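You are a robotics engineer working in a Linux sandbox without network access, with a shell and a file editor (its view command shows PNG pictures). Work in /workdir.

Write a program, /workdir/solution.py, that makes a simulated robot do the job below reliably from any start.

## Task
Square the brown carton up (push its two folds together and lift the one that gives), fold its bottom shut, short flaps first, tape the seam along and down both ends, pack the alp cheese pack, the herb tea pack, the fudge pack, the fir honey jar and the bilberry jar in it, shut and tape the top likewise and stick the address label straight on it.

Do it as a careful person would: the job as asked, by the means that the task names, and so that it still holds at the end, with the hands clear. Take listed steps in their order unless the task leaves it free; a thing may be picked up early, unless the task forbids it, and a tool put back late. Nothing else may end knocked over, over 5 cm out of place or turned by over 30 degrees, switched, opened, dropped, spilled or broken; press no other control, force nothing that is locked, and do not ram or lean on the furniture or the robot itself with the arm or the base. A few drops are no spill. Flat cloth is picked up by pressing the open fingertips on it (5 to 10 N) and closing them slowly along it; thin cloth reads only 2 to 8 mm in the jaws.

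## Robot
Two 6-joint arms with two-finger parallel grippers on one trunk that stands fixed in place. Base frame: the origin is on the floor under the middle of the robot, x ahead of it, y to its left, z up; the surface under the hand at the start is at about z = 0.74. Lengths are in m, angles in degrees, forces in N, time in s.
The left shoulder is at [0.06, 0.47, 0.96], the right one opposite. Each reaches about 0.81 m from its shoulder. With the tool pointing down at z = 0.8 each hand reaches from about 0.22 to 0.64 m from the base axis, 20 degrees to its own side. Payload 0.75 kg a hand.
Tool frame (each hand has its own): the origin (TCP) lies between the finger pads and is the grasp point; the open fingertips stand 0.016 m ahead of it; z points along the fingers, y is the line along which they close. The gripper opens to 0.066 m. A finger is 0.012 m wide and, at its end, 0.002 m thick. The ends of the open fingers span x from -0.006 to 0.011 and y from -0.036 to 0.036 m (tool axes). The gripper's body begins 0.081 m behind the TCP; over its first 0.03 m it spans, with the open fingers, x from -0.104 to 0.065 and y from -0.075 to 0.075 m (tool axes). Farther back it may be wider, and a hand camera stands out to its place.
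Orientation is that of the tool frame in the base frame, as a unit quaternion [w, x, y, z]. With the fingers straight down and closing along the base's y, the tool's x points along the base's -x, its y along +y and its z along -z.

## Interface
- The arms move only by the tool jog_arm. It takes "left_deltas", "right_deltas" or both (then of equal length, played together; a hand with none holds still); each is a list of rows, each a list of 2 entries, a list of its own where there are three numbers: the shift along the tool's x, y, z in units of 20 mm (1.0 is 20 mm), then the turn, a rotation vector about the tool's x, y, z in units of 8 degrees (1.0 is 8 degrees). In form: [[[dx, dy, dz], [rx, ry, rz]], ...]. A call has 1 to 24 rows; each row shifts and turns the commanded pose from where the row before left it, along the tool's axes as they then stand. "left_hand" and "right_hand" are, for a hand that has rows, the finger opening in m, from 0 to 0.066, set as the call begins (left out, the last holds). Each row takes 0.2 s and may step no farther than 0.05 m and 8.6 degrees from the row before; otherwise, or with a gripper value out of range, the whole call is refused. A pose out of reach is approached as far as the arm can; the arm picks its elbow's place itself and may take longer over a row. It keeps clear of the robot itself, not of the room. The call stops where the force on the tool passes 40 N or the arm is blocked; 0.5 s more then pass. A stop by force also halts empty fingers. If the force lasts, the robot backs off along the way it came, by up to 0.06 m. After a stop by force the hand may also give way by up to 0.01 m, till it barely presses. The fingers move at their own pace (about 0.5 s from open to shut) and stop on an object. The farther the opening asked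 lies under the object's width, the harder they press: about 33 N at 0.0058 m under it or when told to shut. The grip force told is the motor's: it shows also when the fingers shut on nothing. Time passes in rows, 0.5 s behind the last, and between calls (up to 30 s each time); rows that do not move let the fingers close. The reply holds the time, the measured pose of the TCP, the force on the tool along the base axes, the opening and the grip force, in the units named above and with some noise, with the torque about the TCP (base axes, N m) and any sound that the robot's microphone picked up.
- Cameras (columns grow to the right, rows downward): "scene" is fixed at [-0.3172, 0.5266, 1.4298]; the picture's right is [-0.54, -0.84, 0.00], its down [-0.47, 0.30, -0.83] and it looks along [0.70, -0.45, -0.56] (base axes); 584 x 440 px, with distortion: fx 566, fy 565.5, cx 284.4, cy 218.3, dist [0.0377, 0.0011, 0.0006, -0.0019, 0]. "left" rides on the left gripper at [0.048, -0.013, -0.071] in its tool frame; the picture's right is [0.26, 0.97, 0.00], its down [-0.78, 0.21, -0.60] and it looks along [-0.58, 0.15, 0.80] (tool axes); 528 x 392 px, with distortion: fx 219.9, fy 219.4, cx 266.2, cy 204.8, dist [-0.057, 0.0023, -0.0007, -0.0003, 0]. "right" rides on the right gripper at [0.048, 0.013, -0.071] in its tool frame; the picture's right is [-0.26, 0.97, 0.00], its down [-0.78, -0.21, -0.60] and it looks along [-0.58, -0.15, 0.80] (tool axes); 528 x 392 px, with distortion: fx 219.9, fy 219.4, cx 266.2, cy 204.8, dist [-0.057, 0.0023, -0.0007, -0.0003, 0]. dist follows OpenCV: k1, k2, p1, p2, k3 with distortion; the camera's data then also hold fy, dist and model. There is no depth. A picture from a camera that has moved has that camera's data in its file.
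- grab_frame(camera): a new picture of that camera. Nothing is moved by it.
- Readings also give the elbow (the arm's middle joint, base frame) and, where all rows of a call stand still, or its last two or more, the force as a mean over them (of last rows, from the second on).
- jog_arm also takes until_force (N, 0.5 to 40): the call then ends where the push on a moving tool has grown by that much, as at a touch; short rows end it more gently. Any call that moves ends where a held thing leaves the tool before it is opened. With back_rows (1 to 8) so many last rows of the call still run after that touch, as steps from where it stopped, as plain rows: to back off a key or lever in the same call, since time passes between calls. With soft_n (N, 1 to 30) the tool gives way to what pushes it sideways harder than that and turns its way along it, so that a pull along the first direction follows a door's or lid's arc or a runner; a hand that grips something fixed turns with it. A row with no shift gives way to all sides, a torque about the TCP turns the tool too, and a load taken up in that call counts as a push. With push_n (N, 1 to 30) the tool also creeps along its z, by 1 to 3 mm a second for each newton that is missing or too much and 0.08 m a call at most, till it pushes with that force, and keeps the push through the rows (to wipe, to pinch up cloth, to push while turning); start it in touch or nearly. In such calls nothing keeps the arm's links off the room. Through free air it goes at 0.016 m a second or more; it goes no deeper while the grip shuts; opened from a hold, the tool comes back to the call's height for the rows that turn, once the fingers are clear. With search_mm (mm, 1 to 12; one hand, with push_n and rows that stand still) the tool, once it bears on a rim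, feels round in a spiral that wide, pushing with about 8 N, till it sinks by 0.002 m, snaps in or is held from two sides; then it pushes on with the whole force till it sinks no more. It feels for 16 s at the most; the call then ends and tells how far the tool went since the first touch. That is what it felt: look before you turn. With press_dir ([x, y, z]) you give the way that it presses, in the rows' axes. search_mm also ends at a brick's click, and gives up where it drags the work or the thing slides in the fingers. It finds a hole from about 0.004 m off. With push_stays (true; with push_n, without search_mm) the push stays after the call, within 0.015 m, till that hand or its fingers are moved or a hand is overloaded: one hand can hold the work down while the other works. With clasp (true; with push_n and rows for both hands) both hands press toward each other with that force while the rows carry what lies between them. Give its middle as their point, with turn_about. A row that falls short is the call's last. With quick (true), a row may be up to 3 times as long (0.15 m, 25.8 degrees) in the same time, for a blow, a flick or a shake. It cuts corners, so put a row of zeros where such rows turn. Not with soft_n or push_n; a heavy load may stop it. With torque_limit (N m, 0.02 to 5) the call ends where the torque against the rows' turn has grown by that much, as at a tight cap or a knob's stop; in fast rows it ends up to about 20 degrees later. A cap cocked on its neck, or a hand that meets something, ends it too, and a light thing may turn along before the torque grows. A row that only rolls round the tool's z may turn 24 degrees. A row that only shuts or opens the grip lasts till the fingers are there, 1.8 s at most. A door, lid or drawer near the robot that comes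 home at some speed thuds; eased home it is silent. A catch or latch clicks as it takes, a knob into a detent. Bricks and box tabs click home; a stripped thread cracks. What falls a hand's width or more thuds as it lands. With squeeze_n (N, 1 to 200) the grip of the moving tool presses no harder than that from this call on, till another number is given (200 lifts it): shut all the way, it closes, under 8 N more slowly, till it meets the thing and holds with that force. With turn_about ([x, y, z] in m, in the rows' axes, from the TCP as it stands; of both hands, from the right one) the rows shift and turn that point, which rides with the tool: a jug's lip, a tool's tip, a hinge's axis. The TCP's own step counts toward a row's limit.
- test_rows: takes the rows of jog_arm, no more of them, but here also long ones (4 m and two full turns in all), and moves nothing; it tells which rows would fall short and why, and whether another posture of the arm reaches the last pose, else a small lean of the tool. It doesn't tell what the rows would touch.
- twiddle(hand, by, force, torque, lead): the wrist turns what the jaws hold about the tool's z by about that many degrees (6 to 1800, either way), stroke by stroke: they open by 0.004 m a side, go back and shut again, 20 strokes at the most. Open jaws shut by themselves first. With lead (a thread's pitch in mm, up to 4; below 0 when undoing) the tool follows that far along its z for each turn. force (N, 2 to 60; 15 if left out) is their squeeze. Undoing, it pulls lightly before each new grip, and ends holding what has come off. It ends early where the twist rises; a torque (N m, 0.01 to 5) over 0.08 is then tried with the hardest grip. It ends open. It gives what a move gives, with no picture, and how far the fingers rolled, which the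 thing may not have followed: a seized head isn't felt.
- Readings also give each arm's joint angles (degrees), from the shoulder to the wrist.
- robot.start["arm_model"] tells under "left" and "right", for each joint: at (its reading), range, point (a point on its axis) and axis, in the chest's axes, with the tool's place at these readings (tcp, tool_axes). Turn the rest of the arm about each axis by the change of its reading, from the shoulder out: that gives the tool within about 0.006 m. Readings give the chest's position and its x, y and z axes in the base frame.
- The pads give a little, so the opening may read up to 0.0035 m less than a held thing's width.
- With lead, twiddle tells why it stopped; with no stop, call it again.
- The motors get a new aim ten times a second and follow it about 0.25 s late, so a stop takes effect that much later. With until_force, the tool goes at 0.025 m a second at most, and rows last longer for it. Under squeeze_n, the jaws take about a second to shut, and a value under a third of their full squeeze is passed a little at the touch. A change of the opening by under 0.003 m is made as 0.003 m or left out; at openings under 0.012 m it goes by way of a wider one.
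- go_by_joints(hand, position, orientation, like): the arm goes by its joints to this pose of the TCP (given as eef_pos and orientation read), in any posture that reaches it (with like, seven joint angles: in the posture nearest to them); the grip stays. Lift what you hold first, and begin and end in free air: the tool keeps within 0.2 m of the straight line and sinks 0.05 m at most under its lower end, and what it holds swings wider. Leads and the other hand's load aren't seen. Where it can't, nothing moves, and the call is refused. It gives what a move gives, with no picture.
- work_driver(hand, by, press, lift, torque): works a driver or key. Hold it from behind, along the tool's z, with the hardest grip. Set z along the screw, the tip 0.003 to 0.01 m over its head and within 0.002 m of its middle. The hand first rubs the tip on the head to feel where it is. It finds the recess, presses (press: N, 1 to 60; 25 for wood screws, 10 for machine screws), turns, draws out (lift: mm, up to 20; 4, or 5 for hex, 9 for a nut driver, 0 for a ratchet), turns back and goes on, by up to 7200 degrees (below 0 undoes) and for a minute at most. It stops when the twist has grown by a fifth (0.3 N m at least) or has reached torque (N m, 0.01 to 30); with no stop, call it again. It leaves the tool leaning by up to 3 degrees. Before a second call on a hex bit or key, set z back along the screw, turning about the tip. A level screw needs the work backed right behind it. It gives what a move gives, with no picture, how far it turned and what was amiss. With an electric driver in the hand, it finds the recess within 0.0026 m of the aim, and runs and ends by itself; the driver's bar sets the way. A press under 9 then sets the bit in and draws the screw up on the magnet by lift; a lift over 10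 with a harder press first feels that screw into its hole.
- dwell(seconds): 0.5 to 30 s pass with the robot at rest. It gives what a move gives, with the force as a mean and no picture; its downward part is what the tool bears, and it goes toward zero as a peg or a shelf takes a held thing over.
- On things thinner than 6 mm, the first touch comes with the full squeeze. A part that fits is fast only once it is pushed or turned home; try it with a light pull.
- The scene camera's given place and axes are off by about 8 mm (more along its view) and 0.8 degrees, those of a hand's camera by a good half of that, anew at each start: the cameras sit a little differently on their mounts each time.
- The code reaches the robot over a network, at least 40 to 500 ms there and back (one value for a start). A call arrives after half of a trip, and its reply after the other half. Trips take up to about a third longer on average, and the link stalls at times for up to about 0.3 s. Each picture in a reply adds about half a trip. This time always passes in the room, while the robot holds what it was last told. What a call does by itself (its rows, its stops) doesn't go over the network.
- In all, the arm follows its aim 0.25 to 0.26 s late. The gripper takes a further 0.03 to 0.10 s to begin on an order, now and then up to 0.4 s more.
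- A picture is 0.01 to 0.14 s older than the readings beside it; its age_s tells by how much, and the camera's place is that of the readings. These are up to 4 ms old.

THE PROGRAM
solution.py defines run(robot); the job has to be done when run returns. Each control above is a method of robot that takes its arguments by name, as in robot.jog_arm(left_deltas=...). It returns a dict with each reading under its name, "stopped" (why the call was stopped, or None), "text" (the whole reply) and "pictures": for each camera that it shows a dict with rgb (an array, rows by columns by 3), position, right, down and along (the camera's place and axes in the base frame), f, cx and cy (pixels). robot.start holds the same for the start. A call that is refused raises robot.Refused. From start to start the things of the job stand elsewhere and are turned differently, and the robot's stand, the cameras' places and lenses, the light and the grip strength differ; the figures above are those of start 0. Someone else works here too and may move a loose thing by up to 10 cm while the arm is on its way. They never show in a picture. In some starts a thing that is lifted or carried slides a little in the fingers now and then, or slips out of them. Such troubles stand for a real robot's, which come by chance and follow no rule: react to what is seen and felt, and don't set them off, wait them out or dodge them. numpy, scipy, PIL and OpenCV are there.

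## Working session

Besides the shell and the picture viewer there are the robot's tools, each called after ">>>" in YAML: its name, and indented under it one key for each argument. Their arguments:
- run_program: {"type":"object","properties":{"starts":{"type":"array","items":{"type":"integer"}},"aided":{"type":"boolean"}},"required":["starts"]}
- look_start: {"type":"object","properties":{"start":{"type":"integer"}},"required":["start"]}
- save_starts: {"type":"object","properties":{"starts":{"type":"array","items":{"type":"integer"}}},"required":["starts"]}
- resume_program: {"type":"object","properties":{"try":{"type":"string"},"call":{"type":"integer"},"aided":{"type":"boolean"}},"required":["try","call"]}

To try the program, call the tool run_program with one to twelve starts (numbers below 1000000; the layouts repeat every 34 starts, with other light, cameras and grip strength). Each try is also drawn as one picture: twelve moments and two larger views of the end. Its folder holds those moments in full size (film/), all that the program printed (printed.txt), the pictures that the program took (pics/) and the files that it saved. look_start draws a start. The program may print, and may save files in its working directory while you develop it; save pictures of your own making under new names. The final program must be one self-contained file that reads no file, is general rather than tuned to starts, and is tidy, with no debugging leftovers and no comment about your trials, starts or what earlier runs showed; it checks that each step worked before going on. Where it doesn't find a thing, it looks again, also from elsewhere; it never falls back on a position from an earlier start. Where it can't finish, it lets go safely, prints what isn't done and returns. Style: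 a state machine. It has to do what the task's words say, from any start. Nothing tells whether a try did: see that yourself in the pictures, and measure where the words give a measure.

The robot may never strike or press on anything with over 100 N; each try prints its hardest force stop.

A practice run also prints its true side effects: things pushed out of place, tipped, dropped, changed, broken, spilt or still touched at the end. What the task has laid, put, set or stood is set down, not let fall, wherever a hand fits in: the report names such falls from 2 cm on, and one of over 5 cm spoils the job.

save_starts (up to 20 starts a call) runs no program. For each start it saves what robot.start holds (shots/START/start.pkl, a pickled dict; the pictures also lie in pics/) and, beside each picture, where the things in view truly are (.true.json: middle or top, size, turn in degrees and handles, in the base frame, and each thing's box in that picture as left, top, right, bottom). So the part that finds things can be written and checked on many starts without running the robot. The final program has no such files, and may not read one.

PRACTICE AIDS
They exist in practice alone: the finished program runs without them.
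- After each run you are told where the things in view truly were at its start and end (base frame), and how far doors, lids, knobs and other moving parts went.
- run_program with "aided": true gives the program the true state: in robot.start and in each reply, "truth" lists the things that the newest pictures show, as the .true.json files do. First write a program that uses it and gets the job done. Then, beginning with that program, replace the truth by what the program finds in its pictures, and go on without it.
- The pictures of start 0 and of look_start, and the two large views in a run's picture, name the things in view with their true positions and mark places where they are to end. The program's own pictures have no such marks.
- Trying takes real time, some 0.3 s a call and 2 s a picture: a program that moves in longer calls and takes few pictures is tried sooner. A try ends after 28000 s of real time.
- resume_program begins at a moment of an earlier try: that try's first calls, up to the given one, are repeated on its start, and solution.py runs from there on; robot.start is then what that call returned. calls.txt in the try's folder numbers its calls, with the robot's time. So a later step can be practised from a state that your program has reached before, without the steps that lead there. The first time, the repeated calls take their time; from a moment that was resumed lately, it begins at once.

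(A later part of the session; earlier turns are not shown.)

```bash
cd /workdir && wc -l src/*.py && cat tools/final.py | head -60 && cat tools/mk.sh
```

```text
   112 src/dev.py
   123 src/p0_base.py
   382 src/p1_arm.py
   344 src/p2_eye.py
   288 src/p3_things.py
   303 src/p4_cell.py
   523 src/p5_setup.py
   365 src/p6_shut.py
   367 src/p7_pack.py
   144 src/p8_label.py
   106 src/p9_job.py
   241 src/xlib.py
  3298 total
"""builds the final program: the sources without the development lines"""
import glob,re,sys
s=''.join(open(f).read() for f in sorted(glob.glob('/workdir/src/p[0-9]_*.py')))
s=''.join(l for l in s.splitlines(True) if not l.lstrip().startswith('say('))
s=re.sub(r'\n{4,}','\n\n\n',s)
assert 'say(' not in s and 'true_' not in s.replace('true_up','')
open(sys.argv[1] if len(sys.argv)>1 else '/workdir/solution.py','w').write(s); compile(s,'s','exec'); print(len(s.splitlines()),'lines')
#!/bin/bash
cd /workdir; cat src/p[0-9]_*.py src/dev.py exp/$1.py > solution.py; python3 -m pyflakes solution.py 2>/dev/null | grep -v -e 'imported but unused' -e 'redefinition' | head; python3 -c "import ast;ast.parse(open('solution.py').read())"
```

```bash
cd /workdir && cat tools/dryall.sh && ps aux | grep dry | head && nproc && cat exp/sv.py && cat exp/j.py && cat src/p9_job.py
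```

```text
#!/bin/bash
cd /workdir; export OMP_NUM_THREADS=1 OPENBLAS_NUM_THREADS=1; L=${@:-$(seq 0 33)}
echo $L | tr ' ' '\n' | xargs -P2 -n3 python3 tools/dry.py 2>&1 | sort -n > tmp/dry.txt; cat tmp/dry.txt
agent     4392  0.0  0.1   5260  4232 ?        S    09:43   0:00 bash tools/dryall.sh
agent     4398  0.0  0.0   3528  2408 ?        S    09:43   0:00 xargs -P2 -n3 python3 tools/dry.py
agent     4504  0.0  0.0   4320  2656 ?        S    09:44   0:00 grep dry
2
def main(robot): drive(robot,until='gather')
def main(robot): drive(robot)


# ---------------------------------------------------------------- the state machine

# Each state is a method, which may name the state to go on with. Otherwise the next one in this table follows.
STATES = {
    "survey": "find the things on the table",
    "gather": "bring the goods within easy reach",
    "make_room": "make room for squaring",
    "square": "square the carton up",
    "true_up": "make its walls stay square",
    "stand_up": "stand it on end",
    "fold_short_flaps": "fold the short flaps",
    "fold_long_flaps": "fold the long flaps",
    "place_for_taping": "place the carton for taping",
    "fetch_gun": "take up the tape gun",
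    "tape": "tape the seam",
    "return_gun": "put the tape gun back",
    "check_tape": "check the tape",
    "turn_over": "turn the carton over",
    "align": "place it for packing",
    "splay": "open its top",
    "pick": "take up the goods",
    "put": "pack the goods",
    "peel_label": "peel the label off",
    "stick_label": "stick the label on",
    "press_label": "press the label down",
    "tidy_gun": "leave the tape gun where it belongs",
    "rest": "take the hands clear",
}
# After trouble a state is tried again, but after these the carton has to be sought first.
RECOVERIES = {"square": "make_room", "stand_up": "find_fallen", "turn_over": "find_turned",
              "fold_short_flaps": "bring_back", "fold_long_flaps": "bring_back"}
TRIES = 4
SLIPS = 20                  # so many things may slip out of the hands before that counts against the tries


class Job(Label):
    def __init__(self, robot):
        super().__init__(robot)
        self.state = self.task = "survey"
        self.failures, self.slips = Counter(), 0

    def step(self):
        """Runs one state. After trouble the hands withdraw, and the robot looks afresh and tries again."""
        order = [*STATES, "done"]
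        stage = self.state, self.upright, self.packed
        self.task, self.attempt = self.state if self.state in STATES else self.task, self.failures[stage]
        try:
            self.state = getattr(self, self.state)() or order[order.index(self.state) + 1]
        except (Trouble, self.robot.Refused) as trouble:
            print(f"While trying to {STATES[self.task]}: {trouble}.")
            say('TROUBLE', [(f.name, f.lineno) for f in traceback.extract_tb(trouble.__traceback__)][1:4])
            slipped = self.withdraw()
            self.slips += slipped
            self.failures[stage] += not slipped or self.slips > SLIPS
            if self.failures[stage] >= TRIES:
                self.state = "give_up"
            else:
                self.state = getattr(trouble, "then", None) or RECOVERIES.get(self.state, self.state)

    def withdraw(self):
        """Lets go of all that the hands aren't meant to hold and backs them off. Tells whether a load has left them."""
        body, loads = self.body, sum(len(arm.load) for arm in self.arms)
        with suppress(Trouble, self.robot.Refused):
            body.move({arm: arm.where for arm in self.arms}, rows=2, rest=3, push=dict.fromkeys(self.arms, 0 * Z))
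        if self.taken and not self.holds_thing():
            self.lose_thing()
        if self.held is not None and not self.holds_gun():
            self.lose_gun()
        for arm in self.arms:
            if not len(arm.load) and arm.gap <= 0.02 and body.opening(arm) > 0.0005:
                with suppress(Trouble, self.robot.Refused):
                    body.grip(arm, min(body.opening(arm) + 0.015, OPEN))
        goals = {arm: self.way_out(arm) for arm in self.arms}
        for arms in self.arms, [self.left], [self.right]:
            with suppress(Trouble, self.robot.Refused):
                body.move({arm: goals[arm] for arm in arms}, step=0.012)
        return sum(len(arm.load) for arm in self.arms) < loads

    def way_out(self, arm):
        """A pose a little back and up for a hand that is close to something."""
        close = arm.clearance(arm.aim, self.blocks())[0] < 0.05
        poses = [shifted(arm.target, up * Z) @ pose(-back * Z) for back, up in ((0.04, 0.04), (0, 0.05), (0.04, 0))]
        return next((hand for hand in poses if close and arm.joints(hand)[1] > -2), arm.target)

    def rest(self):
        self.travel({arm: RESTING for arm in self.arms}, {arm: OPEN for arm in self.arms if not len(arm.load)})

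    def give_up(self):
        """Puts down what the hands hold, takes them clear and tells what is left."""
        for needed, action in ((self.taken, self.put_aside), (self.held is not None, self.return_gun),
                               (self.pinch, self.return_label), (True, self.rest)):
            if needed:
                with suppress(Trouble, self.robot.Refused):
                    action()
        end = "top" if self.upright else "bottom"
        print(f"Giving up at the carton's {end}, with {self.packed} of {len(self.goods)} goods packed. "
              f"Not done: {STATES[self.task]}, and all that follows it.")
        return "done"


def run(robot):
    job = Job(robot)
    while job.state != "done":
        job.step()
```

```bash
cd /workdir && bash tools/mk.sh j && cp -r src src_ctx26a && wc -l solution.py
```

```text
3058 solution.py
```

>>> run_program:
  starts: [180,182,194,195,196,197,198,199,200,201,203,204]
  aided: true

```text
start 180: the program ran to its end; ended at 54 s after 40 calls; force stops 0; side effects: none; picture: runs/104_start180/film.png
truly, at the start (base frame, m): alp cheese pack middle [0.343, 0.199, 0.761], turned -110.0 degrees; brown carton inside top [0.418, -0.015, 0.828], turned -90.0 degrees; herb tea pack middle [0.473, 0.191, 0.762], turned 85.0 degrees; fudge pack middle [0.599, 0.232, 0.756], turned -145.0 degrees; fir honey jar middle [0.36, 0.374, 0.764], turned 95.0 degrees; bilberry jar middle [0.532, 0.353, 0.764], turned 41.0 degrees; address label middle [0.443, -0.55, 0.815], turned -90.0 degrees; brown carton front bottom flap middle [0.369, -0.015, 0.742], turned to 0.0 degrees (shut 90.0, open 0.0); brown carton left bottom flap middle [0.373, 0.02, 0.749], turned to 0.0 degrees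 (shut 90.0, open 0.0); brown carton back bottom flap middle [0.369, -0.185, 0.752], turned to 0.0 degrees (shut 90.0, open 0.0); brown carton right bottom flap middle [0.373, -0.22, 0.745], turned to -0.0 degrees (shut 90.0, open 0.0); brown carton left wall middle [0.468, 0.02, 0.749], turned to 2.0 degrees (shut 90.0, open 0.0); brown carton back wall middle [0.468, -0.185, 0.752], turned to 178.0 degrees (shut 90.0, open 0.0); brown carton right wall middle [0.468, -0.22, 0.745], turned to 2.0 degrees (shut 90.0, open 0.0); brown carton left top flap middle [0.563, 0.02, 0.749], turned to 0.0 degrees (shut 90.0, open 0.0); brown carton front top flap middle [0.567, -0.015, 0.742], turned to 0.0 degrees (shut 90.0, open 0.0)
truly, at the end (base frame, m): brown carton middle [0.468, -0.015, 0.742], turned -90.0 degrees; alp cheese pack middle [0.343, 0.199, 0.761], turned -110.0 degrees; brown carton inside top [0.418, -0.015, 0.828], turned -90.0 degrees; herb tea pack middle [0.473, 0.191, 0.762], turned 85.0 degrees; fudge pack middle [0.599, 0.232, 0.756], turned -145.0 degrees; fir honey jar middle [0.36, 0.374, 0.764], turned 95.0 degrees; bilberry jar middle [0.532, 0.353, 0.764], turned 41.0 degrees; address label middle [0.443, -0.55, 0.815], turned -90.0 degrees; red tape gun middle [0.482, -0.393, 0.769], turned 5.0 degrees; brown carton right wall middle [0.468, -0.22, 0.745], turned to 2.0 degrees (shut 90.0, open 0.0); label feeder middle [0.469, -0.55, 0.777], turned -90.0 degrees; brown carton back wall middle [0.468, -0.185, 0.752], turned to 178.0 degrees (shut 90.0, open 0.0); brown carton right bottom flap middle [0.373, -0.22, 0.745], turned to -0.0 degrees (shut 90.0, open 0.0); brown carton back top flap middle [0.567, -0.185, 0.752], turned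 to 0.0 degrees (shut 90.0, open 0.0); brown carton back bottom flap middle [0.369, -0.185, 0.752], turned to 0.0 degrees (shut 90.0, open 0.0); brown carton left wall middle [0.468, 0.02, 0.749], turned to 2.0 degrees (shut 90.0, open 0.0)
truly, parts that move: brown carton front bottom flap turns from 90 (shut) to 0 (open) degrees: 0 at the start, 0 to 0 on the way, 0 at the end; brown carton left bottom flap turns from 90 (shut) to 0 (open) degrees: 0 at the start, 0 to 0 on the way, 0 at the end; brown carton back bottom flap turns from 90 (shut) to 0 (open) degrees: 0 at the start, 0 to 0 on the way, 0 at the end; brown carton right bottom flap turns from 90 (shut) to 0 (open) degrees: -0 at the start, -0 to -0 on the way, -0 at the end; brown carton left wall turns from 90 (shut) to 0 (open) degrees: 2 at the start, 2 to 2 on the way, 2 at the end; brown carton back wall turns from 90 (shut) to 0 (open) degrees: 178 at the start, 178 to 178 on the way, 178 at the end; brown carton right wall turns from 90 (shut) to 0 (open) degrees: 2 at the start, 2 to 2 on the way, 2 at the end; brown carton left top flap turns from 90 (shut) to 0 (open) degrees: 0 at the start, 0 to 0 on the way, 0 at the end

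start 182: the program ran to its end; ended at 53 s after 40 calls; force stops 0; side effects: none; picture: runs/104_start182/film.png
truly, at the start (base frame, m): brown carton middle [0.342, 0.028, 0.742], turned -82.0 degrees; alp cheese pack middle [0.288, 0.393, 0.761], turned 41.0 degrees; brown carton inside top [0.293, 0.022, 0.828], turned -82.0 degrees; herb tea pack middle [0.377, 0.245, 0.762], turned -91.0 degrees; fudge pack middle [0.43, 0.492, 0.756], turned -9.0 degrees; fir honey jar middle [0.479, 0.237, 0.764], turned 52.0 degrees; bilberry jar middle [0.442, 0.367, 0.764], turned -133.0 degrees; address label middle [0.435, -0.548, 0.815], turned -57.0 degrees; brown carton left bottom flap middle [0.244, 0.051, 0.749], turned to 0.0 degrees (shut 90.0, open 0.0); brown carton front bottom flap middle [0.244, 0.015, 0.742], turned to 0.0 degrees (shut 90.0, open 0.0); brown carton left wall middle [0.338, 0.063, 0.749], turned to 2.0 degrees (shut 90.0, open 0.0); brown carton back bottom flap middle [0.267, -0.153, 0.752], turned to 0.0 degrees (shut 90.0, open 0.0); brown carton back wall middle [0.365, -0.14, 0.752], turned to 178.0 degrees (shut 90.0, open 0.0); brown carton left top flap middle [0.432, 0.076, 0.749], turned to 0.0 degrees (shut 90.0, open 0.0); brown carton front top flap middle [0.44, 0.041, 0.742], turned to 0.0 degrees (shut 90.0, open 0.0); brown carton back top flap middle [0.462, -0.127, 0.752], turned to 0.0 degrees (shut 90.0, open 0.0)
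truly, at the end (base frame, m): brown carton middle [0.342, 0.028, 0.742], turned -82.0 degrees; alp cheese pack middle [0.288, 0.393, 0.761], turned 41.0 degrees; brown carton inside top [0.293, 0.022, 0.828], turned -82.0 degrees; herb tea pack middle [0.377, 0.245, 0.762], turned -91.0 degrees; fudge pack middle [0.43, 0.492, 0.756], turned -9.0 degrees; fir honey jar middle [0.479, 0.237, 0.764], turned 52.0 degrees; bilberry jar middle [0.442, 0.367, 0.764], turned -133.0 degrees; address label middle [0.435, -0.548, 0.815], turned -57.0 degrees; red tape gun middle [0.357, -0.37, 0.769], turned -1.0 degrees; label feeder middle [0.457, -0.534, 0.777], turned -57.0 degrees; brown carton right top flap middle [0.463, -0.163, 0.745], turned to -0.0 degrees (shut 90.0, open 0.0); brown carton right wall middle [0.369, -0.175, 0.745], turned to 2.0 degrees (shut 90.0, open 0.0); brown carton back top flap middle [0.462, -0.127, 0.752], turned to 0.0 degrees (shut 90.0, open 0.0); brown carton back wall middle [0.365, -0.14, 0.752], turned to 178.0 degrees (shut 90.0, open 0.0); brown carton right bottom flap middle [0.275, -0.187, 0.745], turned to -0.0 degrees (shut 90.0, open 0.0); brown carton left top flap middle [0.432, 0.076, 0.749], turned to 0.0 degrees (shut 90.0, open 0.0)
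truly, parts that move: brown carton left bottom flap turns from 90 (shut) to 0 (open) degrees: 0 at the start, 0 to 0 on the way, 0 at the end; brown carton front bottom flap turns from 90 (shut) to 0 (open) degrees: 0 at the start, 0 to 0 on the way, 0 at the end; brown carton left wall turns from 90 (shut) to 0 (open) degrees: 2 at the start, 2 to 2 on the way, 2 at the end; brown carton back bottom flap turns from 90 (shut) to 0 (open) degrees: 0 at the start, 0 to 0 on the way, 0 at the end; brown carton back wall turns from 90 (shut) to 0 (open) degrees: 178 at the start, 178 to 178 on the way, 178 at the end; brown carton left top flap turns from 90 (shut) to 0 (open) degrees: 0 at the start, 0 to 0 on the way, 0 at the end; brown carton front top flap turns from 90 (shut) to 0 (open) degrees: 0 at the start, 0 to 0 on the way, 0 at the end; brown carton back top flap turns from 90 (shut) to 0 (open) degrees: 0 at the start, 0 to 0 on the way, 0 at the end

start 194: the program ran to its end; ended at 60 s after 40 calls; force stops 0; side effects: none; picture: runs/104_start194/film.png
truly, at the start (base frame, m): brown carton middle [0.397, 0.053, 0.742], turned -74.0 degrees; alp cheese pack middle [0.286, 0.268, 0.761], turned 174.0 degrees; brown carton inside top [0.349, 0.04, 0.828], turned -74.0 degrees; herb tea pack middle [0.49, 0.284, 0.762], turned -89.0 degrees; fudge pack middle [0.408, 0.405, 0.756], turned -82.0 degrees; fir honey jar middle [0.309, 0.402, 0.764], turned -22.0 degrees; bilberry jar middle [0.502, 0.414, 0.764], turned -35.0 degrees; address label middle [0.485, -0.485, 0.815], turned -88.0 degrees; brown carton left bottom flap middle [0.296, 0.061, 0.749], turned to 0.0 degrees (shut 90.0, open 0.0); brown carton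 front bottom flap middle [0.302, 0.027, 0.742], turned to 0.0 degrees (shut 90.0, open 0.0); brown carton back bottom flap middle [0.348, -0.137, 0.752], turned to 0.0 degrees (shut 90.0, open 0.0); brown carton left wall middle [0.387, 0.087, 0.749], turned to 2.0 degrees (shut 90.0, open 0.0); brown carton back wall middle [0.443, -0.11, 0.752], turned to 178.0 degrees (shut 90.0, open 0.0); brown carton left top flap middle [0.479, 0.113, 0.749], turned to 0.0 degrees (shut 90.0, open 0.0); brown carton front top flap middle [0.492, 0.08, 0.742], turned to 0.0 degrees (shut 90.0, open 0.0); brown carton back top flap middle [0.538, -0.083, 0.752], turned to 0.0 degrees (shut 90.0, open 0.0)
truly, at the end (base frame, m): brown carton middle [0.397, 0.053, 0.742], turned -74.0 degrees; alp cheese pack middle [0.286, 0.268, 0.761], turned 174.0 degrees; brown carton inside top [0.349, 0.04, 0.828], turned -74.0 degrees; herb tea pack middle [0.49, 0.284, 0.762], turned -89.0 degrees; fudge pack middle [0.408, 0.405, 0.756], turned -82.0 degrees; fir honey jar middle [0.309, 0.402, 0.764], turned -22.0 degrees; bilberry jar middle [0.502, 0.414, 0.764], turned -35.0 degrees; address label middle [0.485, -0.485, 0.815], turned -88.0 degrees; red tape gun middle [0.483, -0.283, 0.769], turned -1.0 degrees; label feeder middle [0.51, -0.484, 0.777], turned -88.0 degrees; brown carton right wall middle [0.452, -0.144, 0.745], turned to 2.0 degrees (shut 90.0, open 0.0); brown carton right bottom flap middle [0.361, -0.17, 0.745], turned to -0.0 degrees (shut 90.0, open 0.0); brown carton back wall middle [0.443, -0.11, 0.752], turned to 178.0 degrees (shut 90.0, open 0.0); brown carton right top flap middle [0.544, -0.118, 0.745], turned to -0.0 degrees (shut 90.0, open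 0.0); brown carton back bottom flap middle [0.348, -0.137, 0.752], turned to 0.0 degrees (shut 90.0, open 0.0); brown carton left top flap middle [0.479, 0.113, 0.749], turned to 0.0 degrees (shut 90.0, open 0.0)
truly, parts that move: brown carton left bottom flap turns from 90 (shut) to 0 (open) degrees: 0 at the start, 0 to 0 on the way, 0 at the end; brown carton front bottom flap turns from 90 (shut) to 0 (open) degrees: 0 at the start, 0 to 0 on the way, 0 at the end; brown carton back bottom flap turns from 90 (shut) to 0 (open) degrees: 0 at the start, 0 to 0 on the way, 0 at the end; brown carton left wall turns from 90 (shut) to 0 (open) degrees: 2 at the start, 2 to 2 on the way, 2 at the end; brown carton back wall turns from 90 (shut) to 0 (open) degrees: 178 at the start, 178 to 178 on the way, 178 at the end; brown carton left top flap turns from 90 (shut) to 0 (open) degrees: 0 at the start, 0 to 0 on the way, 0 at the end; brown carton front top flap turns from 90 (shut) to 0 (open) degrees: 0 at the start, 0 to 0 on the way, 0 at the end; brown carton back top flap turns from 90 (shut) to 0 (open) degrees: 0 at the start, 0 to 0 on the way, 0 at the end

start 195: the program ran to its end; ended at 63 s after 40 calls; force stops 0; side effects: none; picture: runs/104_start195/film.png
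truly, at the start (base frame, m): brown carton middle [0.439, 0.139, 0.742], turned -94.0 degrees; alp cheese pack middle [0.292, 0.405, 0.761], turned -165.0 degrees; brown carton inside top [0.39, 0.142, 0.828], turned -94.0 degrees; herb tea pack middle [0.345, 0.486, 0.762], turned -6.0 degrees; fudge pack middle [0.453, 0.552, 0.756], turned -63.0 degrees; fir honey jar middle [0.568, 0.396, 0.764], turned 117.0 degrees; bilberry jar middle [0.547, 0.307, 0.764], turned 28.0 degrees; address label middle [0.393, -0.4, 0.815], turned -90.0 degrees; brown carton back bottom flap middle [0.33, -0.024, 0.752], turned to 0.0 degrees (shut 90.0, open 0.0); brown carton front bottom flap middle [0.341, 0.145, 0.742], turned to 0.0 degrees (shut 90.0, open 0.0); brown carton back wall middle [0.428, -0.031, 0.752], turned to 178.0 degrees (shut 90.0, open 0.0); brown carton left bottom flap middle [0.347, 0.18, 0.749], turned to 0.0 degrees (shut 90.0, open 0.0); brown carton left wall middle [0.441, 0.174, 0.749], turned to 2.0 degrees (shut 90.0, open 0.0); brown carton back top flap middle [0.527, -0.037, 0.752], turned to 0.0 degrees (shut 90.0, open 0.0); brown carton front top flap middle [0.538, 0.133, 0.742], turned to 0.0 degrees (shut 90.0, open 0.0); brown carton left top flap middle [0.536, 0.168, 0.749], turned to 0.0 degrees (shut 90.0, open 0.0)
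truly, at the end (base frame, m): brown carton middle [0.439, 0.139, 0.742], turned -94.0 degrees; alp cheese pack middle [0.292, 0.405, 0.761], turned -165.0 degrees; brown carton inside top [0.39, 0.142, 0.828], turned -94.0 degrees; herb tea pack middle [0.345, 0.486, 0.762], turned -6.0 degrees; fudge pack middle [0.453, 0.552, 0.756], turned -63.0 degrees; fir honey jar middle [0.568, 0.396, 0.764], turned 117.0 degrees; bilberry jar middle [0.547, 0.307, 0.764], turned 28.0 degrees; address label middle [0.393, -0.4, 0.815], turned -90.0 degrees; label feeder middle [0.419, -0.4, 0.777], turned -90.0 degrees; red tape gun middle [0.432, -0.243, 0.769], turned 5.0 degrees; brown carton left wall middle [0.441, 0.174, 0.749], turned to 2.0 degrees (shut 90.0, open 0.0); brown carton left top flap middle [0.536, 0.168, 0.749], turned to 0.0 degrees (shut 90.0, open 0.0); brown carton left bottom flap middle [0.347, 0.18, 0.749], turned to 0.0 degrees (shut 90.0, open 0.0); brown carton front top flap middle [0.538, 0.133, 0.742], turned to 0.0 degrees (shut 90.0, open 0.0); brown carton front bottom flap middle [0.341, 0.145, 0.742], turned to 0.0 degrees (shut 90.0, open 0.0); brown carton right top flap middle [0.521, -0.072, 0.745], turned to -0.0 degrees (shut 90.0, open 0.0)
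truly, parts that move: brown carton back bottom flap turns from 90 (shut) to 0 (open) degrees: 0 at the start, 0 to 0 on the way, 0 at the end; brown carton front bottom flap turns from 90 (shut) to 0 (open) degrees: 0 at the start, 0 to 0 on the way, 0 at the end; brown carton back wall turns from 90 (shut) to 0 (open) degrees: 178 at the start, 178 to 178 on the way, 178 at the end; brown carton left bottom flap turns from 90 (shut) to 0 (open) degrees: 0 at the start, 0 to 0 on the way, 0 at the end; brown carton left wall turns from 90 (shut) to 0 (open) degrees: 2 at the start, 2 to 2 on the way, 2 at the end; brown carton back top flap turns from 90 (shut) to 0 (open) degrees: 0 at the start, 0 to 0 on the way, 0 at the end; brown carton front top flap turns from 90 (shut) to 0 (open) degrees: 0 at the start, 0 to 0 on the way, 0 at the end; brown carton left top flap turns from 90 (shut) to 0 (open) degrees: 0 at the start, 0 to 0 on the way, 0 at the end

start 196: the program ran to its end; ended at 65 s after 40 calls; force stops 0; side effects: none; picture: runs/104_start196/film.png
truly, at the start (base frame, m): brown carton middle [0.44, 0.028, 0.742], turned -87.0 degrees; alp cheese pack middle [0.337, 0.386, 0.761], turned 1.0 degrees; brown carton inside top [0.39, 0.026, 0.828], turned -87.0 degrees; herb tea pack middle [0.453, 0.402, 0.762], turned -158.0 degrees; fudge pack middle [0.454, 0.253, 0.756], turned 106.0 degrees; fir honey jar middle [0.558, 0.224, 0.764], turned 50.0 degrees; bilberry jar middle [0.329, 0.291, 0.764], turned -17.0 degrees; address label middle [0.395, -0.58, 0.815], turned -114.0 degrees; brown carton front bottom flap middle [0.341, 0.024, 0.742], turned to 0.0 degrees (shut 90.0, open 0.0); brown carton left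 bottom flap middle [0.344, 0.059, 0.749], turned to 0.0 degrees (shut 90.0, open 0.0); brown carton back bottom flap middle [0.349, -0.146, 0.752], turned to 0.0 degrees (shut 90.0, open 0.0); brown carton left wall middle [0.438, 0.063, 0.749], turned to 2.0 degrees (shut 90.0, open 0.0); brown carton back wall middle [0.447, -0.141, 0.752], turned to 178.0 degrees (shut 90.0, open 0.0); brown carton front top flap middle [0.539, 0.033, 0.742], turned to 0.0 degrees (shut 90.0, open 0.0); brown carton left top flap middle [0.533, 0.068, 0.749], turned to 0.0 degrees (shut 90.0, open 0.0); brown carton back top flap middle [0.546, -0.137, 0.752], turned to 0.0 degrees (shut 90.0, open 0.0)
truly, at the end (base frame, m): brown carton middle [0.44, 0.028, 0.742], turned -87.0 degrees; alp cheese pack middle [0.337, 0.386, 0.761], turned 1.0 degrees; brown carton inside top [0.39, 0.026, 0.828], turned -87.0 degrees; herb tea pack middle [0.453, 0.402, 0.762], turned -158.0 degrees; fudge pack middle [0.454, 0.253, 0.756], turned 106.0 degrees; fir honey jar middle [0.558, 0.224, 0.764], turned 50.0 degrees; bilberry jar middle [0.329, 0.291, 0.764], turned -17.0 degrees; address label middle [0.395, -0.58, 0.815], turned -114.0 degrees; red tape gun middle [0.461, -0.375, 0.769], turned -5.0 degrees; brown carton right wall middle [0.449, -0.177, 0.745], turned to 2.0 degrees (shut 90.0, open 0.0); brown carton right top flap middle [0.544, -0.172, 0.745], turned to -0.0 degrees (shut 90.0, open 0.0); label feeder middle [0.419, -0.59, 0.777], turned -114.0 degrees; brown carton back wall middle [0.447, -0.141, 0.752], turned to 178.0 degrees (shut 90.0, open 0.0); brown carton right bottom flap middle [0.354, -0.181, 0.745], turned to -0.0 degrees (shut 90.0, open 0.0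); brown carton back top flap middle [0.546, -0.137, 0.752], turned to 0.0 degrees (shut 90.0, open 0.0); brown carton back bottom flap middle [0.349, -0.146, 0.752], turned to 0.0 degrees (shut 90.0, open 0.0)
truly, parts that move: brown carton front bottom flap turns from 90 (shut) to 0 (open) degrees: 0 at the start, 0 to 0 on the way, 0 at the end; brown carton left bottom flap turns from 90 (shut) to 0 (open) degrees: 0 at the start, 0 to 0 on the way, 0 at the end; brown carton back bottom flap turns from 90 (shut) to 0 (open) degrees: 0 at the start, 0 to 0 on the way, 0 at the end; brown carton left wall turns from 90 (shut) to 0 (open) degrees: 2 at the start, 2 to 2 on the way, 2 at the end; brown carton back wall turns from 90 (shut) to 0 (open) degrees: 178 at the start, 178 to 178 on the way, 178 at the end; brown carton front top flap turns from 90 (shut) to 0 (open) degrees: 0 at the start, 0 to 0 on the way, 0 at the end; brown carton left top flap turns from 90 (shut) to 0 (open) degrees: 0 at the start, 0 to 0 on the way, 0 at the end; brown carton back top flap turns from 90 (shut) to 0 (open) degrees: 0 at the start, 0 to 0 on the way, 0 at the end

start 197: the program ran to its end; ended at 66 s after 39 calls; force stops 0; side effects: none; picture: runs/104_start197/film.png
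truly, at the start (base frame, m): brown carton middle [0.332, -0.044, 0.742], turned -83.0 degrees; alp cheese pack middle [0.235, 0.16, 0.761], turned -178.0 degrees; brown carton inside top [0.283, -0.05, 0.829], turned -83.0 degrees; herb tea pack middle [0.353, 0.177, 0.762], turned -159.0 degrees; fudge pack middle [0.541, 0.236, 0.756], turned 147.0 degrees; fir honey jar middle [0.492, 0.342, 0.764], turned -28.0 degrees; bilberry jar middle [0.247, 0.318, 0.764], turned 175.0 degrees; address label middle [0.32, -0.553, 0.815], turned -94.0 degrees; brown carton left bottom flap middle [0.234, -0.021, 0.749], turned to 0.0 degrees (shut 90.0, open 0.0); brown carton front bottom flap middle [0.234, -0.056, 0.742], turned to 0.0 degrees (shut 90.0, open 0.0); brown carton left wall middle [0.328, -0.009, 0.749], turned to 2.0 degrees (shut 90.0, open 0.0); brown carton back bottom flap middle [0.255, -0.225, 0.752], turned to 0.0 degrees (shut 90.0, open 0.0); brown carton back wall middle [0.353, -0.212, 0.752], turned to 178.0 degrees (shut 90.0, open 0.0); brown carton left top flap middle [0.422, 0.003, 0.749], turned to 0.0 degrees (shut 90.0, open 0.0); brown carton front top flap middle [0.43, -0.032, 0.742], turned to 0.0 degrees (shut 90.0, open 0.0); brown carton back top flap middle [0.451, -0.2, 0.752], turned to 0.0 degrees (shut 90.0, open 0.0)
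truly, at the end (base frame, m): brown carton middle [0.332, -0.044, 0.742], turned -83.0 degrees; alp cheese pack middle [0.235, 0.16, 0.761], turned -178.0 degrees; brown carton inside top [0.283, -0.05, 0.829], turned -83.0 degrees; herb tea pack middle [0.353, 0.177, 0.762], turned -159.0 degrees; fudge pack middle [0.541, 0.236, 0.756], turned 147.0 degrees; fir honey jar middle [0.492, 0.342, 0.764], turned -28.0 degrees; bilberry jar middle [0.247, 0.318, 0.764], turned 175.0 degrees; address label middle [0.32, -0.553, 0.815], turned -94.0 degrees; red tape gun middle [0.359, -0.395, 0.769], turned 6.0 degrees; brown carton back top flap middle [0.451, -0.2, 0.752], turned to 0.0 degrees (shut 90.0, open 0.0); brown carton back wall middle [0.353, -0.212, 0.752], turned to 178.0 degrees (shut 90.0, open 0.0); label feeder middle [0.345, -0.555, 0.777], turned -94.0 degrees; brown carton back bottom flap middle [0.255, -0.225, 0.752], turned to 0.0 degrees (shut 90.0, open 0.0); leaflet middle [0.695, -0.092, 0.873], turned -89.0 degrees; brown carton front top flap middle [0.43, -0.032, 0.742], turned to 0.0 degrees (shut 90.0, open 0.0); brown carton left top flap middle [0.422, 0.003, 0.749], turned to 0.0 degrees (shut 90.0, open 0.0)
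truly, parts that move: brown carton left bottom flap turns from 90 (shut) to 0 (open) degrees: 0 at the start, 0 to 0 on the way, 0 at the end; brown carton front bottom flap turns from 90 (shut) to 0 (open) degrees: 0 at the start, 0 to 0 on the way, 0 at the end; brown carton left wall turns from 90 (shut) to 0 (open) degrees: 2 at the start, 2 to 2 on the way, 2 at the end; brown carton back bottom flap turns from 90 (shut) to 0 (open) degrees: 0 at the start, 0 to 0 on the way, 0 at the end; brown carton back wall turns from 90 (shut) to 0 (open) degrees: 178 at the start, 178 to 178 on the way, 178 at the end; brown carton left top flap turns from 90 (shut) to 0 (open) degrees: 0 at the start, 0 to 0 on the way, 0 at the end; brown carton front top flap turns from 90 (shut) to 0 (open) degrees: 0 at the start, 0 to 0 on the way, 0 at the end; brown carton back top flap turns from 90 (shut) to 0 (open) degrees: 0 at the start, 0 to 0 on the way, 0 at the end

start 198: the program ran to its end; ended at 61 s after 40 calls; force stops 0; side effects: none; picture: runs/104_start198/film.png
truly, at the start (base frame, m): brown carton middle [0.319, 0.145, 0.742], turned -77.0 degrees; alp cheese pack middle [0.241, 0.441, 0.761], turned -57.0 degrees; brown carton inside top [0.271, 0.134, 0.828], turned -77.0 degrees; herb tea pack middle [0.343, 0.35, 0.762], turned 94.0 degrees; fudge pack middle [0.527, 0.327, 0.756], turned -37.0 degrees; fir honey jar middle [0.378, 0.475, 0.764], turned 175.0 degrees; bilberry jar middle [0.47, 0.528, 0.764], turned 154.0 degrees; address label middle [0.358, -0.372, 0.815], turned -88.0 degrees; brown carton back wall middle [0.357, -0.02, 0.752], turned to 178.0 degrees (shut 90.0, open 0.0); brown carton back top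 flap middle [0.453, 0.002, 0.752], turned to 0.0 degrees (shut 90.0, open 0.0); brown carton back bottom flap middle [0.261, -0.042, 0.752], turned to 0.0 degrees (shut 90.0, open 0.0); brown carton left wall middle [0.311, 0.18, 0.749], turned to 2.0 degrees (shut 90.0, open 0.0); brown carton front top flap middle [0.415, 0.167, 0.742], turned to 0.0 degrees (shut 90.0, open 0.0); brown carton front bottom flap middle [0.223, 0.123, 0.742], turned to 0.0 degrees (shut 90.0, open 0.0); brown carton left top flap middle [0.404, 0.201, 0.749], turned to 0.0 degrees (shut 90.0, open 0.0); brown carton left bottom flap middle [0.219, 0.159, 0.749], turned to 0.0 degrees (shut 90.0, open 0.0)
truly, at the end (base frame, m): brown carton middle [0.319, 0.145, 0.742], turned -77.0 degrees; alp cheese pack middle [0.241, 0.441, 0.761], turned -57.0 degrees; brown carton inside top [0.271, 0.134, 0.828], turned -77.0 degrees; herb tea pack middle [0.343, 0.35, 0.762], turned 94.0 degrees; fudge pack middle [0.527, 0.327, 0.756], turned -37.0 degrees; fir honey jar middle [0.378, 0.475, 0.764], turned 175.0 degrees; bilberry jar middle [0.47, 0.528, 0.764], turned 154.0 degrees; address label middle [0.358, -0.372, 0.815], turned -88.0 degrees; label feeder middle [0.384, -0.371, 0.777], turned -88.0 degrees; red tape gun middle [0.433, -0.194, 0.769], turned 12.0 degrees; brown carton left top flap middle [0.404, 0.201, 0.749], turned to 0.0 degrees (shut 90.0, open 0.0); brown carton front top flap middle [0.415, 0.167, 0.742], turned to 0.0 degrees (shut 90.0, open 0.0); brown carton left wall middle [0.311, 0.18, 0.749], turned to 2.0 degrees (shut 90.0, open 0.0); leaflet middle [0.747, 0.166, 0.873], turned -90.0 degrees; brown carton right wall middle [0.365, -0.055, 0.745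], turned to 2.0 degrees (shut 90.0, open 0.0); brown carton left bottom flap middle [0.219, 0.159, 0.749], turned to 0.0 degrees (shut 90.0, open 0.0)
truly, parts that move: brown carton back wall turns from 90 (shut) to 0 (open) degrees: 178 at the start, 178 to 178 on the way, 178 at the end; brown carton back top flap turns from 90 (shut) to 0 (open) degrees: 0 at the start, 0 to 0 on the way, 0 at the end; brown carton back bottom flap turns from 90 (shut) to 0 (open) degrees: 0 at the start, 0 to 0 on the way, 0 at the end; brown carton left wall turns from 90 (shut) to 0 (open) degrees: 2 at the start, 2 to 2 on the way, 2 at the end; brown carton front top flap turns from 90 (shut) to 0 (open) degrees: 0 at the start, 0 to 0 on the way, 0 at the end; brown carton front bottom flap turns from 90 (shut) to 0 (open) degrees: 0 at the start, 0 to 0 on the way, 0 at the end; brown carton left top flap turns from 90 (shut) to 0 (open) degrees: 0 at the start, 0 to 0 on the way, 0 at the end; brown carton left bottom flap turns from 90 (shut) to 0 (open) degrees: 0 at the start, 0 to 0 on the way, 0 at the end

start 199: the program ran to its end; ended at 62 s after 41 calls; force stops 0; side effects: none; picture: runs/104_start199/film.png
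truly, at the start (base frame, m): brown carton middle [0.468, -0.015, 0.742], turned -90.0 degrees; alp cheese pack middle [0.37, 0.239, 0.761], turned 99.0 degrees; brown carton inside top [0.418, -0.015, 0.828], turned -90.0 degrees; herb tea pack middle [0.453, 0.2, 0.762], turned -87.0 degrees; fudge pack middle [0.569, 0.336, 0.756], turned -73.0 degrees; fir honey jar middle [0.422, 0.397, 0.764], turned -142.0 degrees; bilberry jar middle [0.623, 0.208, 0.764], turned -100.0 degrees; address label middle [0.443, -0.55, 0.815], turned -90.0 degrees; brown carton front bottom flap middle [0.369, -0.015, 0.742], turned to 0.0 degrees (shut 90.0, open 0.0); brown carton left bottom flap middle [0.373, 0.02, 0.749], turned to 0.0 degrees (shut 90.0, open 0.0); brown carton back bottom flap middle [0.369, -0.185, 0.752], turned to 0.0 degrees (shut 90.0, open 0.0); brown carton left wall middle [0.468, 0.02, 0.749], turned to 2.0 degrees (shut 90.0, open 0.0); brown carton back wall middle [0.468, -0.185, 0.752], turned to 178.0 degrees (shut 90.0, open 0.0); brown carton left top flap middle [0.563, 0.02, 0.749], turned to 0.0 degrees (shut 90.0, open 0.0); brown carton front top flap middle [0.567, -0.015, 0.742], turned to 0.0 degrees (shut 90.0, open 0.0); brown carton back top flap middle [0.567, -0.185, 0.752], turned to 0.0 degrees (shut 90.0, open 0.0)
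truly, at the end (base frame, m): brown carton middle [0.468, -0.015, 0.742], turned -90.0 degrees; alp cheese pack middle [0.37, 0.239, 0.761], turned 99.0 degrees; herb tea pack middle [0.453, 0.2, 0.762], turned -87.0 degrees; fudge pack middle [0.569, 0.336, 0.756], turned -73.0 degrees; fir honey jar middle [0.422, 0.397, 0.764], turned -142.0 degrees; bilberry jar middle [0.623, 0.208, 0.764], turned -100.0 degrees; address label middle [0.443, -0.55, 0.815], turned -90.0 degrees; red tape gun middle [0.482, -0.393, 0.769], turned 5.0 degrees; label feeder middle [0.469, -0.55, 0.777], turned -90.0 degrees; brown carton right wall middle [0.468, -0.22, 0.745], turned to 2.0 degrees (shut 90.0, open 0.0); brown carton right top flap middle [0.563, -0.22, 0.745], turned to -0.0 degrees (shut 90.0, open 0.0); brown carton back wall middle [0.468, -0.185, 0.752], turned to 178.0 degrees (shut 90.0, open 0.0); brown carton right bottom flap middle [0.373, -0.22, 0.745], turned to -0.0 degrees (shut 90.0, open 0.0); brown carton back top flap middle [0.567, -0.185, 0.752], turned to 0.0 degrees (shut 90.0, open 0.0); brown carton back bottom flap middle [0.369, -0.185, 0.752], turned to 0.0 degrees (shut 90.0, open 0.0); brown carton left wall middle [0.468, 0.02, 0.749], turned to 2.0 degrees (shut 90.0, open 0.0)
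truly, parts that move: brown carton front bottom flap turns from 90 (shut) to 0 (open) degrees: 0 at the start, 0 to 0 on the way, 0 at the end; brown carton left bottom flap turns from 90 (shut) to 0 (open) degrees: 0 at the start, 0 to 0 on the way, 0 at the end; brown carton back bottom flap turns from 90 (shut) to 0 (open) degrees: 0 at the start, 0 to 0 on the way, 0 at the end; brown carton left wall turns from 90 (shut) to 0 (open) degrees: 2 at the start, 2 to 2 on the way, 2 at the end; brown carton back wall turns from 90 (shut) to 0 (open) degrees: 178 at the start, 178 to 178 on the way, 178 at the end; brown carton left top flap turns from 90 (shut) to 0 (open) degrees: 0 at the start, 0 to 0 on the way, 0 at the end; brown carton front top flap turns from 90 (shut) to 0 (open) degrees: 0 at the start, 0 to 0 on the way, 0 at the end; brown carton back top flap turns from 90 (shut) to 0 (open) degrees: 0 at the start, 0 to 0 on the way, 0 at the end

start 200: the program ran to its end; ended at 75 s after 42 calls; force stops 0; side effects: none; picture: runs/104_start200/film.png
truly, at the start (base frame, m): brown carton middle [0.368, 0.035, 0.742], turned -90.0 degrees; alp cheese pack middle [0.235, 0.228, 0.761], turned -37.0 degrees; brown carton inside top [0.318, 0.035, 0.828], turned -90.0 degrees; herb tea pack middle [0.355, 0.232, 0.762], turned 34.0 degrees; fudge pack middle [0.521, 0.301, 0.756], turned 38.0 degrees; fir honey jar middle [0.318, 0.436, 0.764], turned -114.0 degrees; bilberry jar middle [0.416, 0.421, 0.764], turned 85.0 degrees; address label middle [0.343, -0.5, 0.815], turned -90.0 degrees; brown carton left wall middle [0.368, 0.07, 0.749], turned to 2.0 degrees (shut 90.0, open 0.0); brown carton back wall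 middle [0.368, -0.135, 0.752], turned to 178.0 degrees (shut 90.0, open 0.0); brown carton front bottom flap middle [0.269, 0.035, 0.742], turned to 0.0 degrees (shut 90.0, open 0.0); brown carton left bottom flap middle [0.273, 0.07, 0.749], turned to 0.0 degrees (shut 90.0, open 0.0); brown carton back bottom flap middle [0.269, -0.135, 0.752], turned to 0.0 degrees (shut 90.0, open 0.0); brown carton front top flap middle [0.467, 0.035, 0.742], turned to 0.0 degrees (shut 90.0, open 0.0); brown carton left top flap middle [0.463, 0.07, 0.749], turned to 0.0 degrees (shut 90.0, open 0.0); brown carton back top flap middle [0.467, -0.135, 0.752], turned to 0.0 degrees (shut 90.0, open 0.0)
truly, at the end (base frame, m): brown carton middle [0.368, 0.035, 0.742], turned -90.0 degrees; alp cheese pack middle [0.235, 0.228, 0.761], turned -37.0 degrees; brown carton inside top [0.318, 0.035, 0.828], turned -90.0 degrees; herb tea pack middle [0.355, 0.232, 0.762], turned 34.0 degrees; fudge pack middle [0.521, 0.301, 0.756], turned 38.0 degrees; bilberry jar middle [0.416, 0.421, 0.764], turned 85.0 degrees; address label middle [0.343, -0.5, 0.815], turned -90.0 degrees; red tape gun middle [0.382, -0.343, 0.769], turned 5.0 degrees; label feeder middle [0.369, -0.5, 0.777], turned -90.0 degrees; brown carton right top flap middle [0.463, -0.17, 0.745], turned to -0.0 degrees (shut 90.0, open 0.0); brown carton back top flap middle [0.467, -0.135, 0.752], turned to 0.0 degrees (shut 90.0, open 0.0); brown carton right wall middle [0.368, -0.17, 0.745], turned to 2.0 degrees (shut 90.0, open 0.0); brown carton back wall middle [0.368, -0.135, 0.752], turned to 178.0 degrees (shut 90.0, open 0.0); brown carton right bottom flap middle [0.273, -0.17, 0.745], turned to -0.0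 degrees (shut 90.0, open 0.0); brown carton left top flap middle [0.463, 0.07, 0.749], turned to 0.0 degrees (shut 90.0, open 0.0); brown carton back bottom flap middle [0.269, -0.135, 0.752], turned to 0.0 degrees (shut 90.0, open 0.0)
truly, parts that move: brown carton left wall turns from 90 (shut) to 0 (open) degrees: 2 at the start, 2 to 2 on the way, 2 at the end; brown carton back wall turns from 90 (shut) to 0 (open) degrees: 178 at the start, 178 to 178 on the way, 178 at the end; brown carton front bottom flap turns from 90 (shut) to 0 (open) degrees: 0 at the start, 0 to 0 on the way, 0 at the end; brown carton left bottom flap turns from 90 (shut) to 0 (open) degrees: 0 at the start, 0 to 0 on the way, 0 at the end; brown carton back bottom flap turns from 90 (shut) to 0 (open) degrees: 0 at the start, 0 to 0 on the way, 0 at the end; brown carton front top flap turns from 90 (shut) to 0 (open) degrees: 0 at the start, 0 to 0 on the way, 0 at the end; brown carton left top flap turns from 90 (shut) to 0 (open) degrees: 0 at the start, 0 to 0 on the way, 0 at the end; brown carton back top flap turns from 90 (shut) to 0 (open) degrees: 0 at the start, 0 to 0 on the way, 0 at the end

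start 201: the program ran to its end; ended at 70 s after 41 calls; force stops 0; side effects: none; picture: runs/104_start201/film.png
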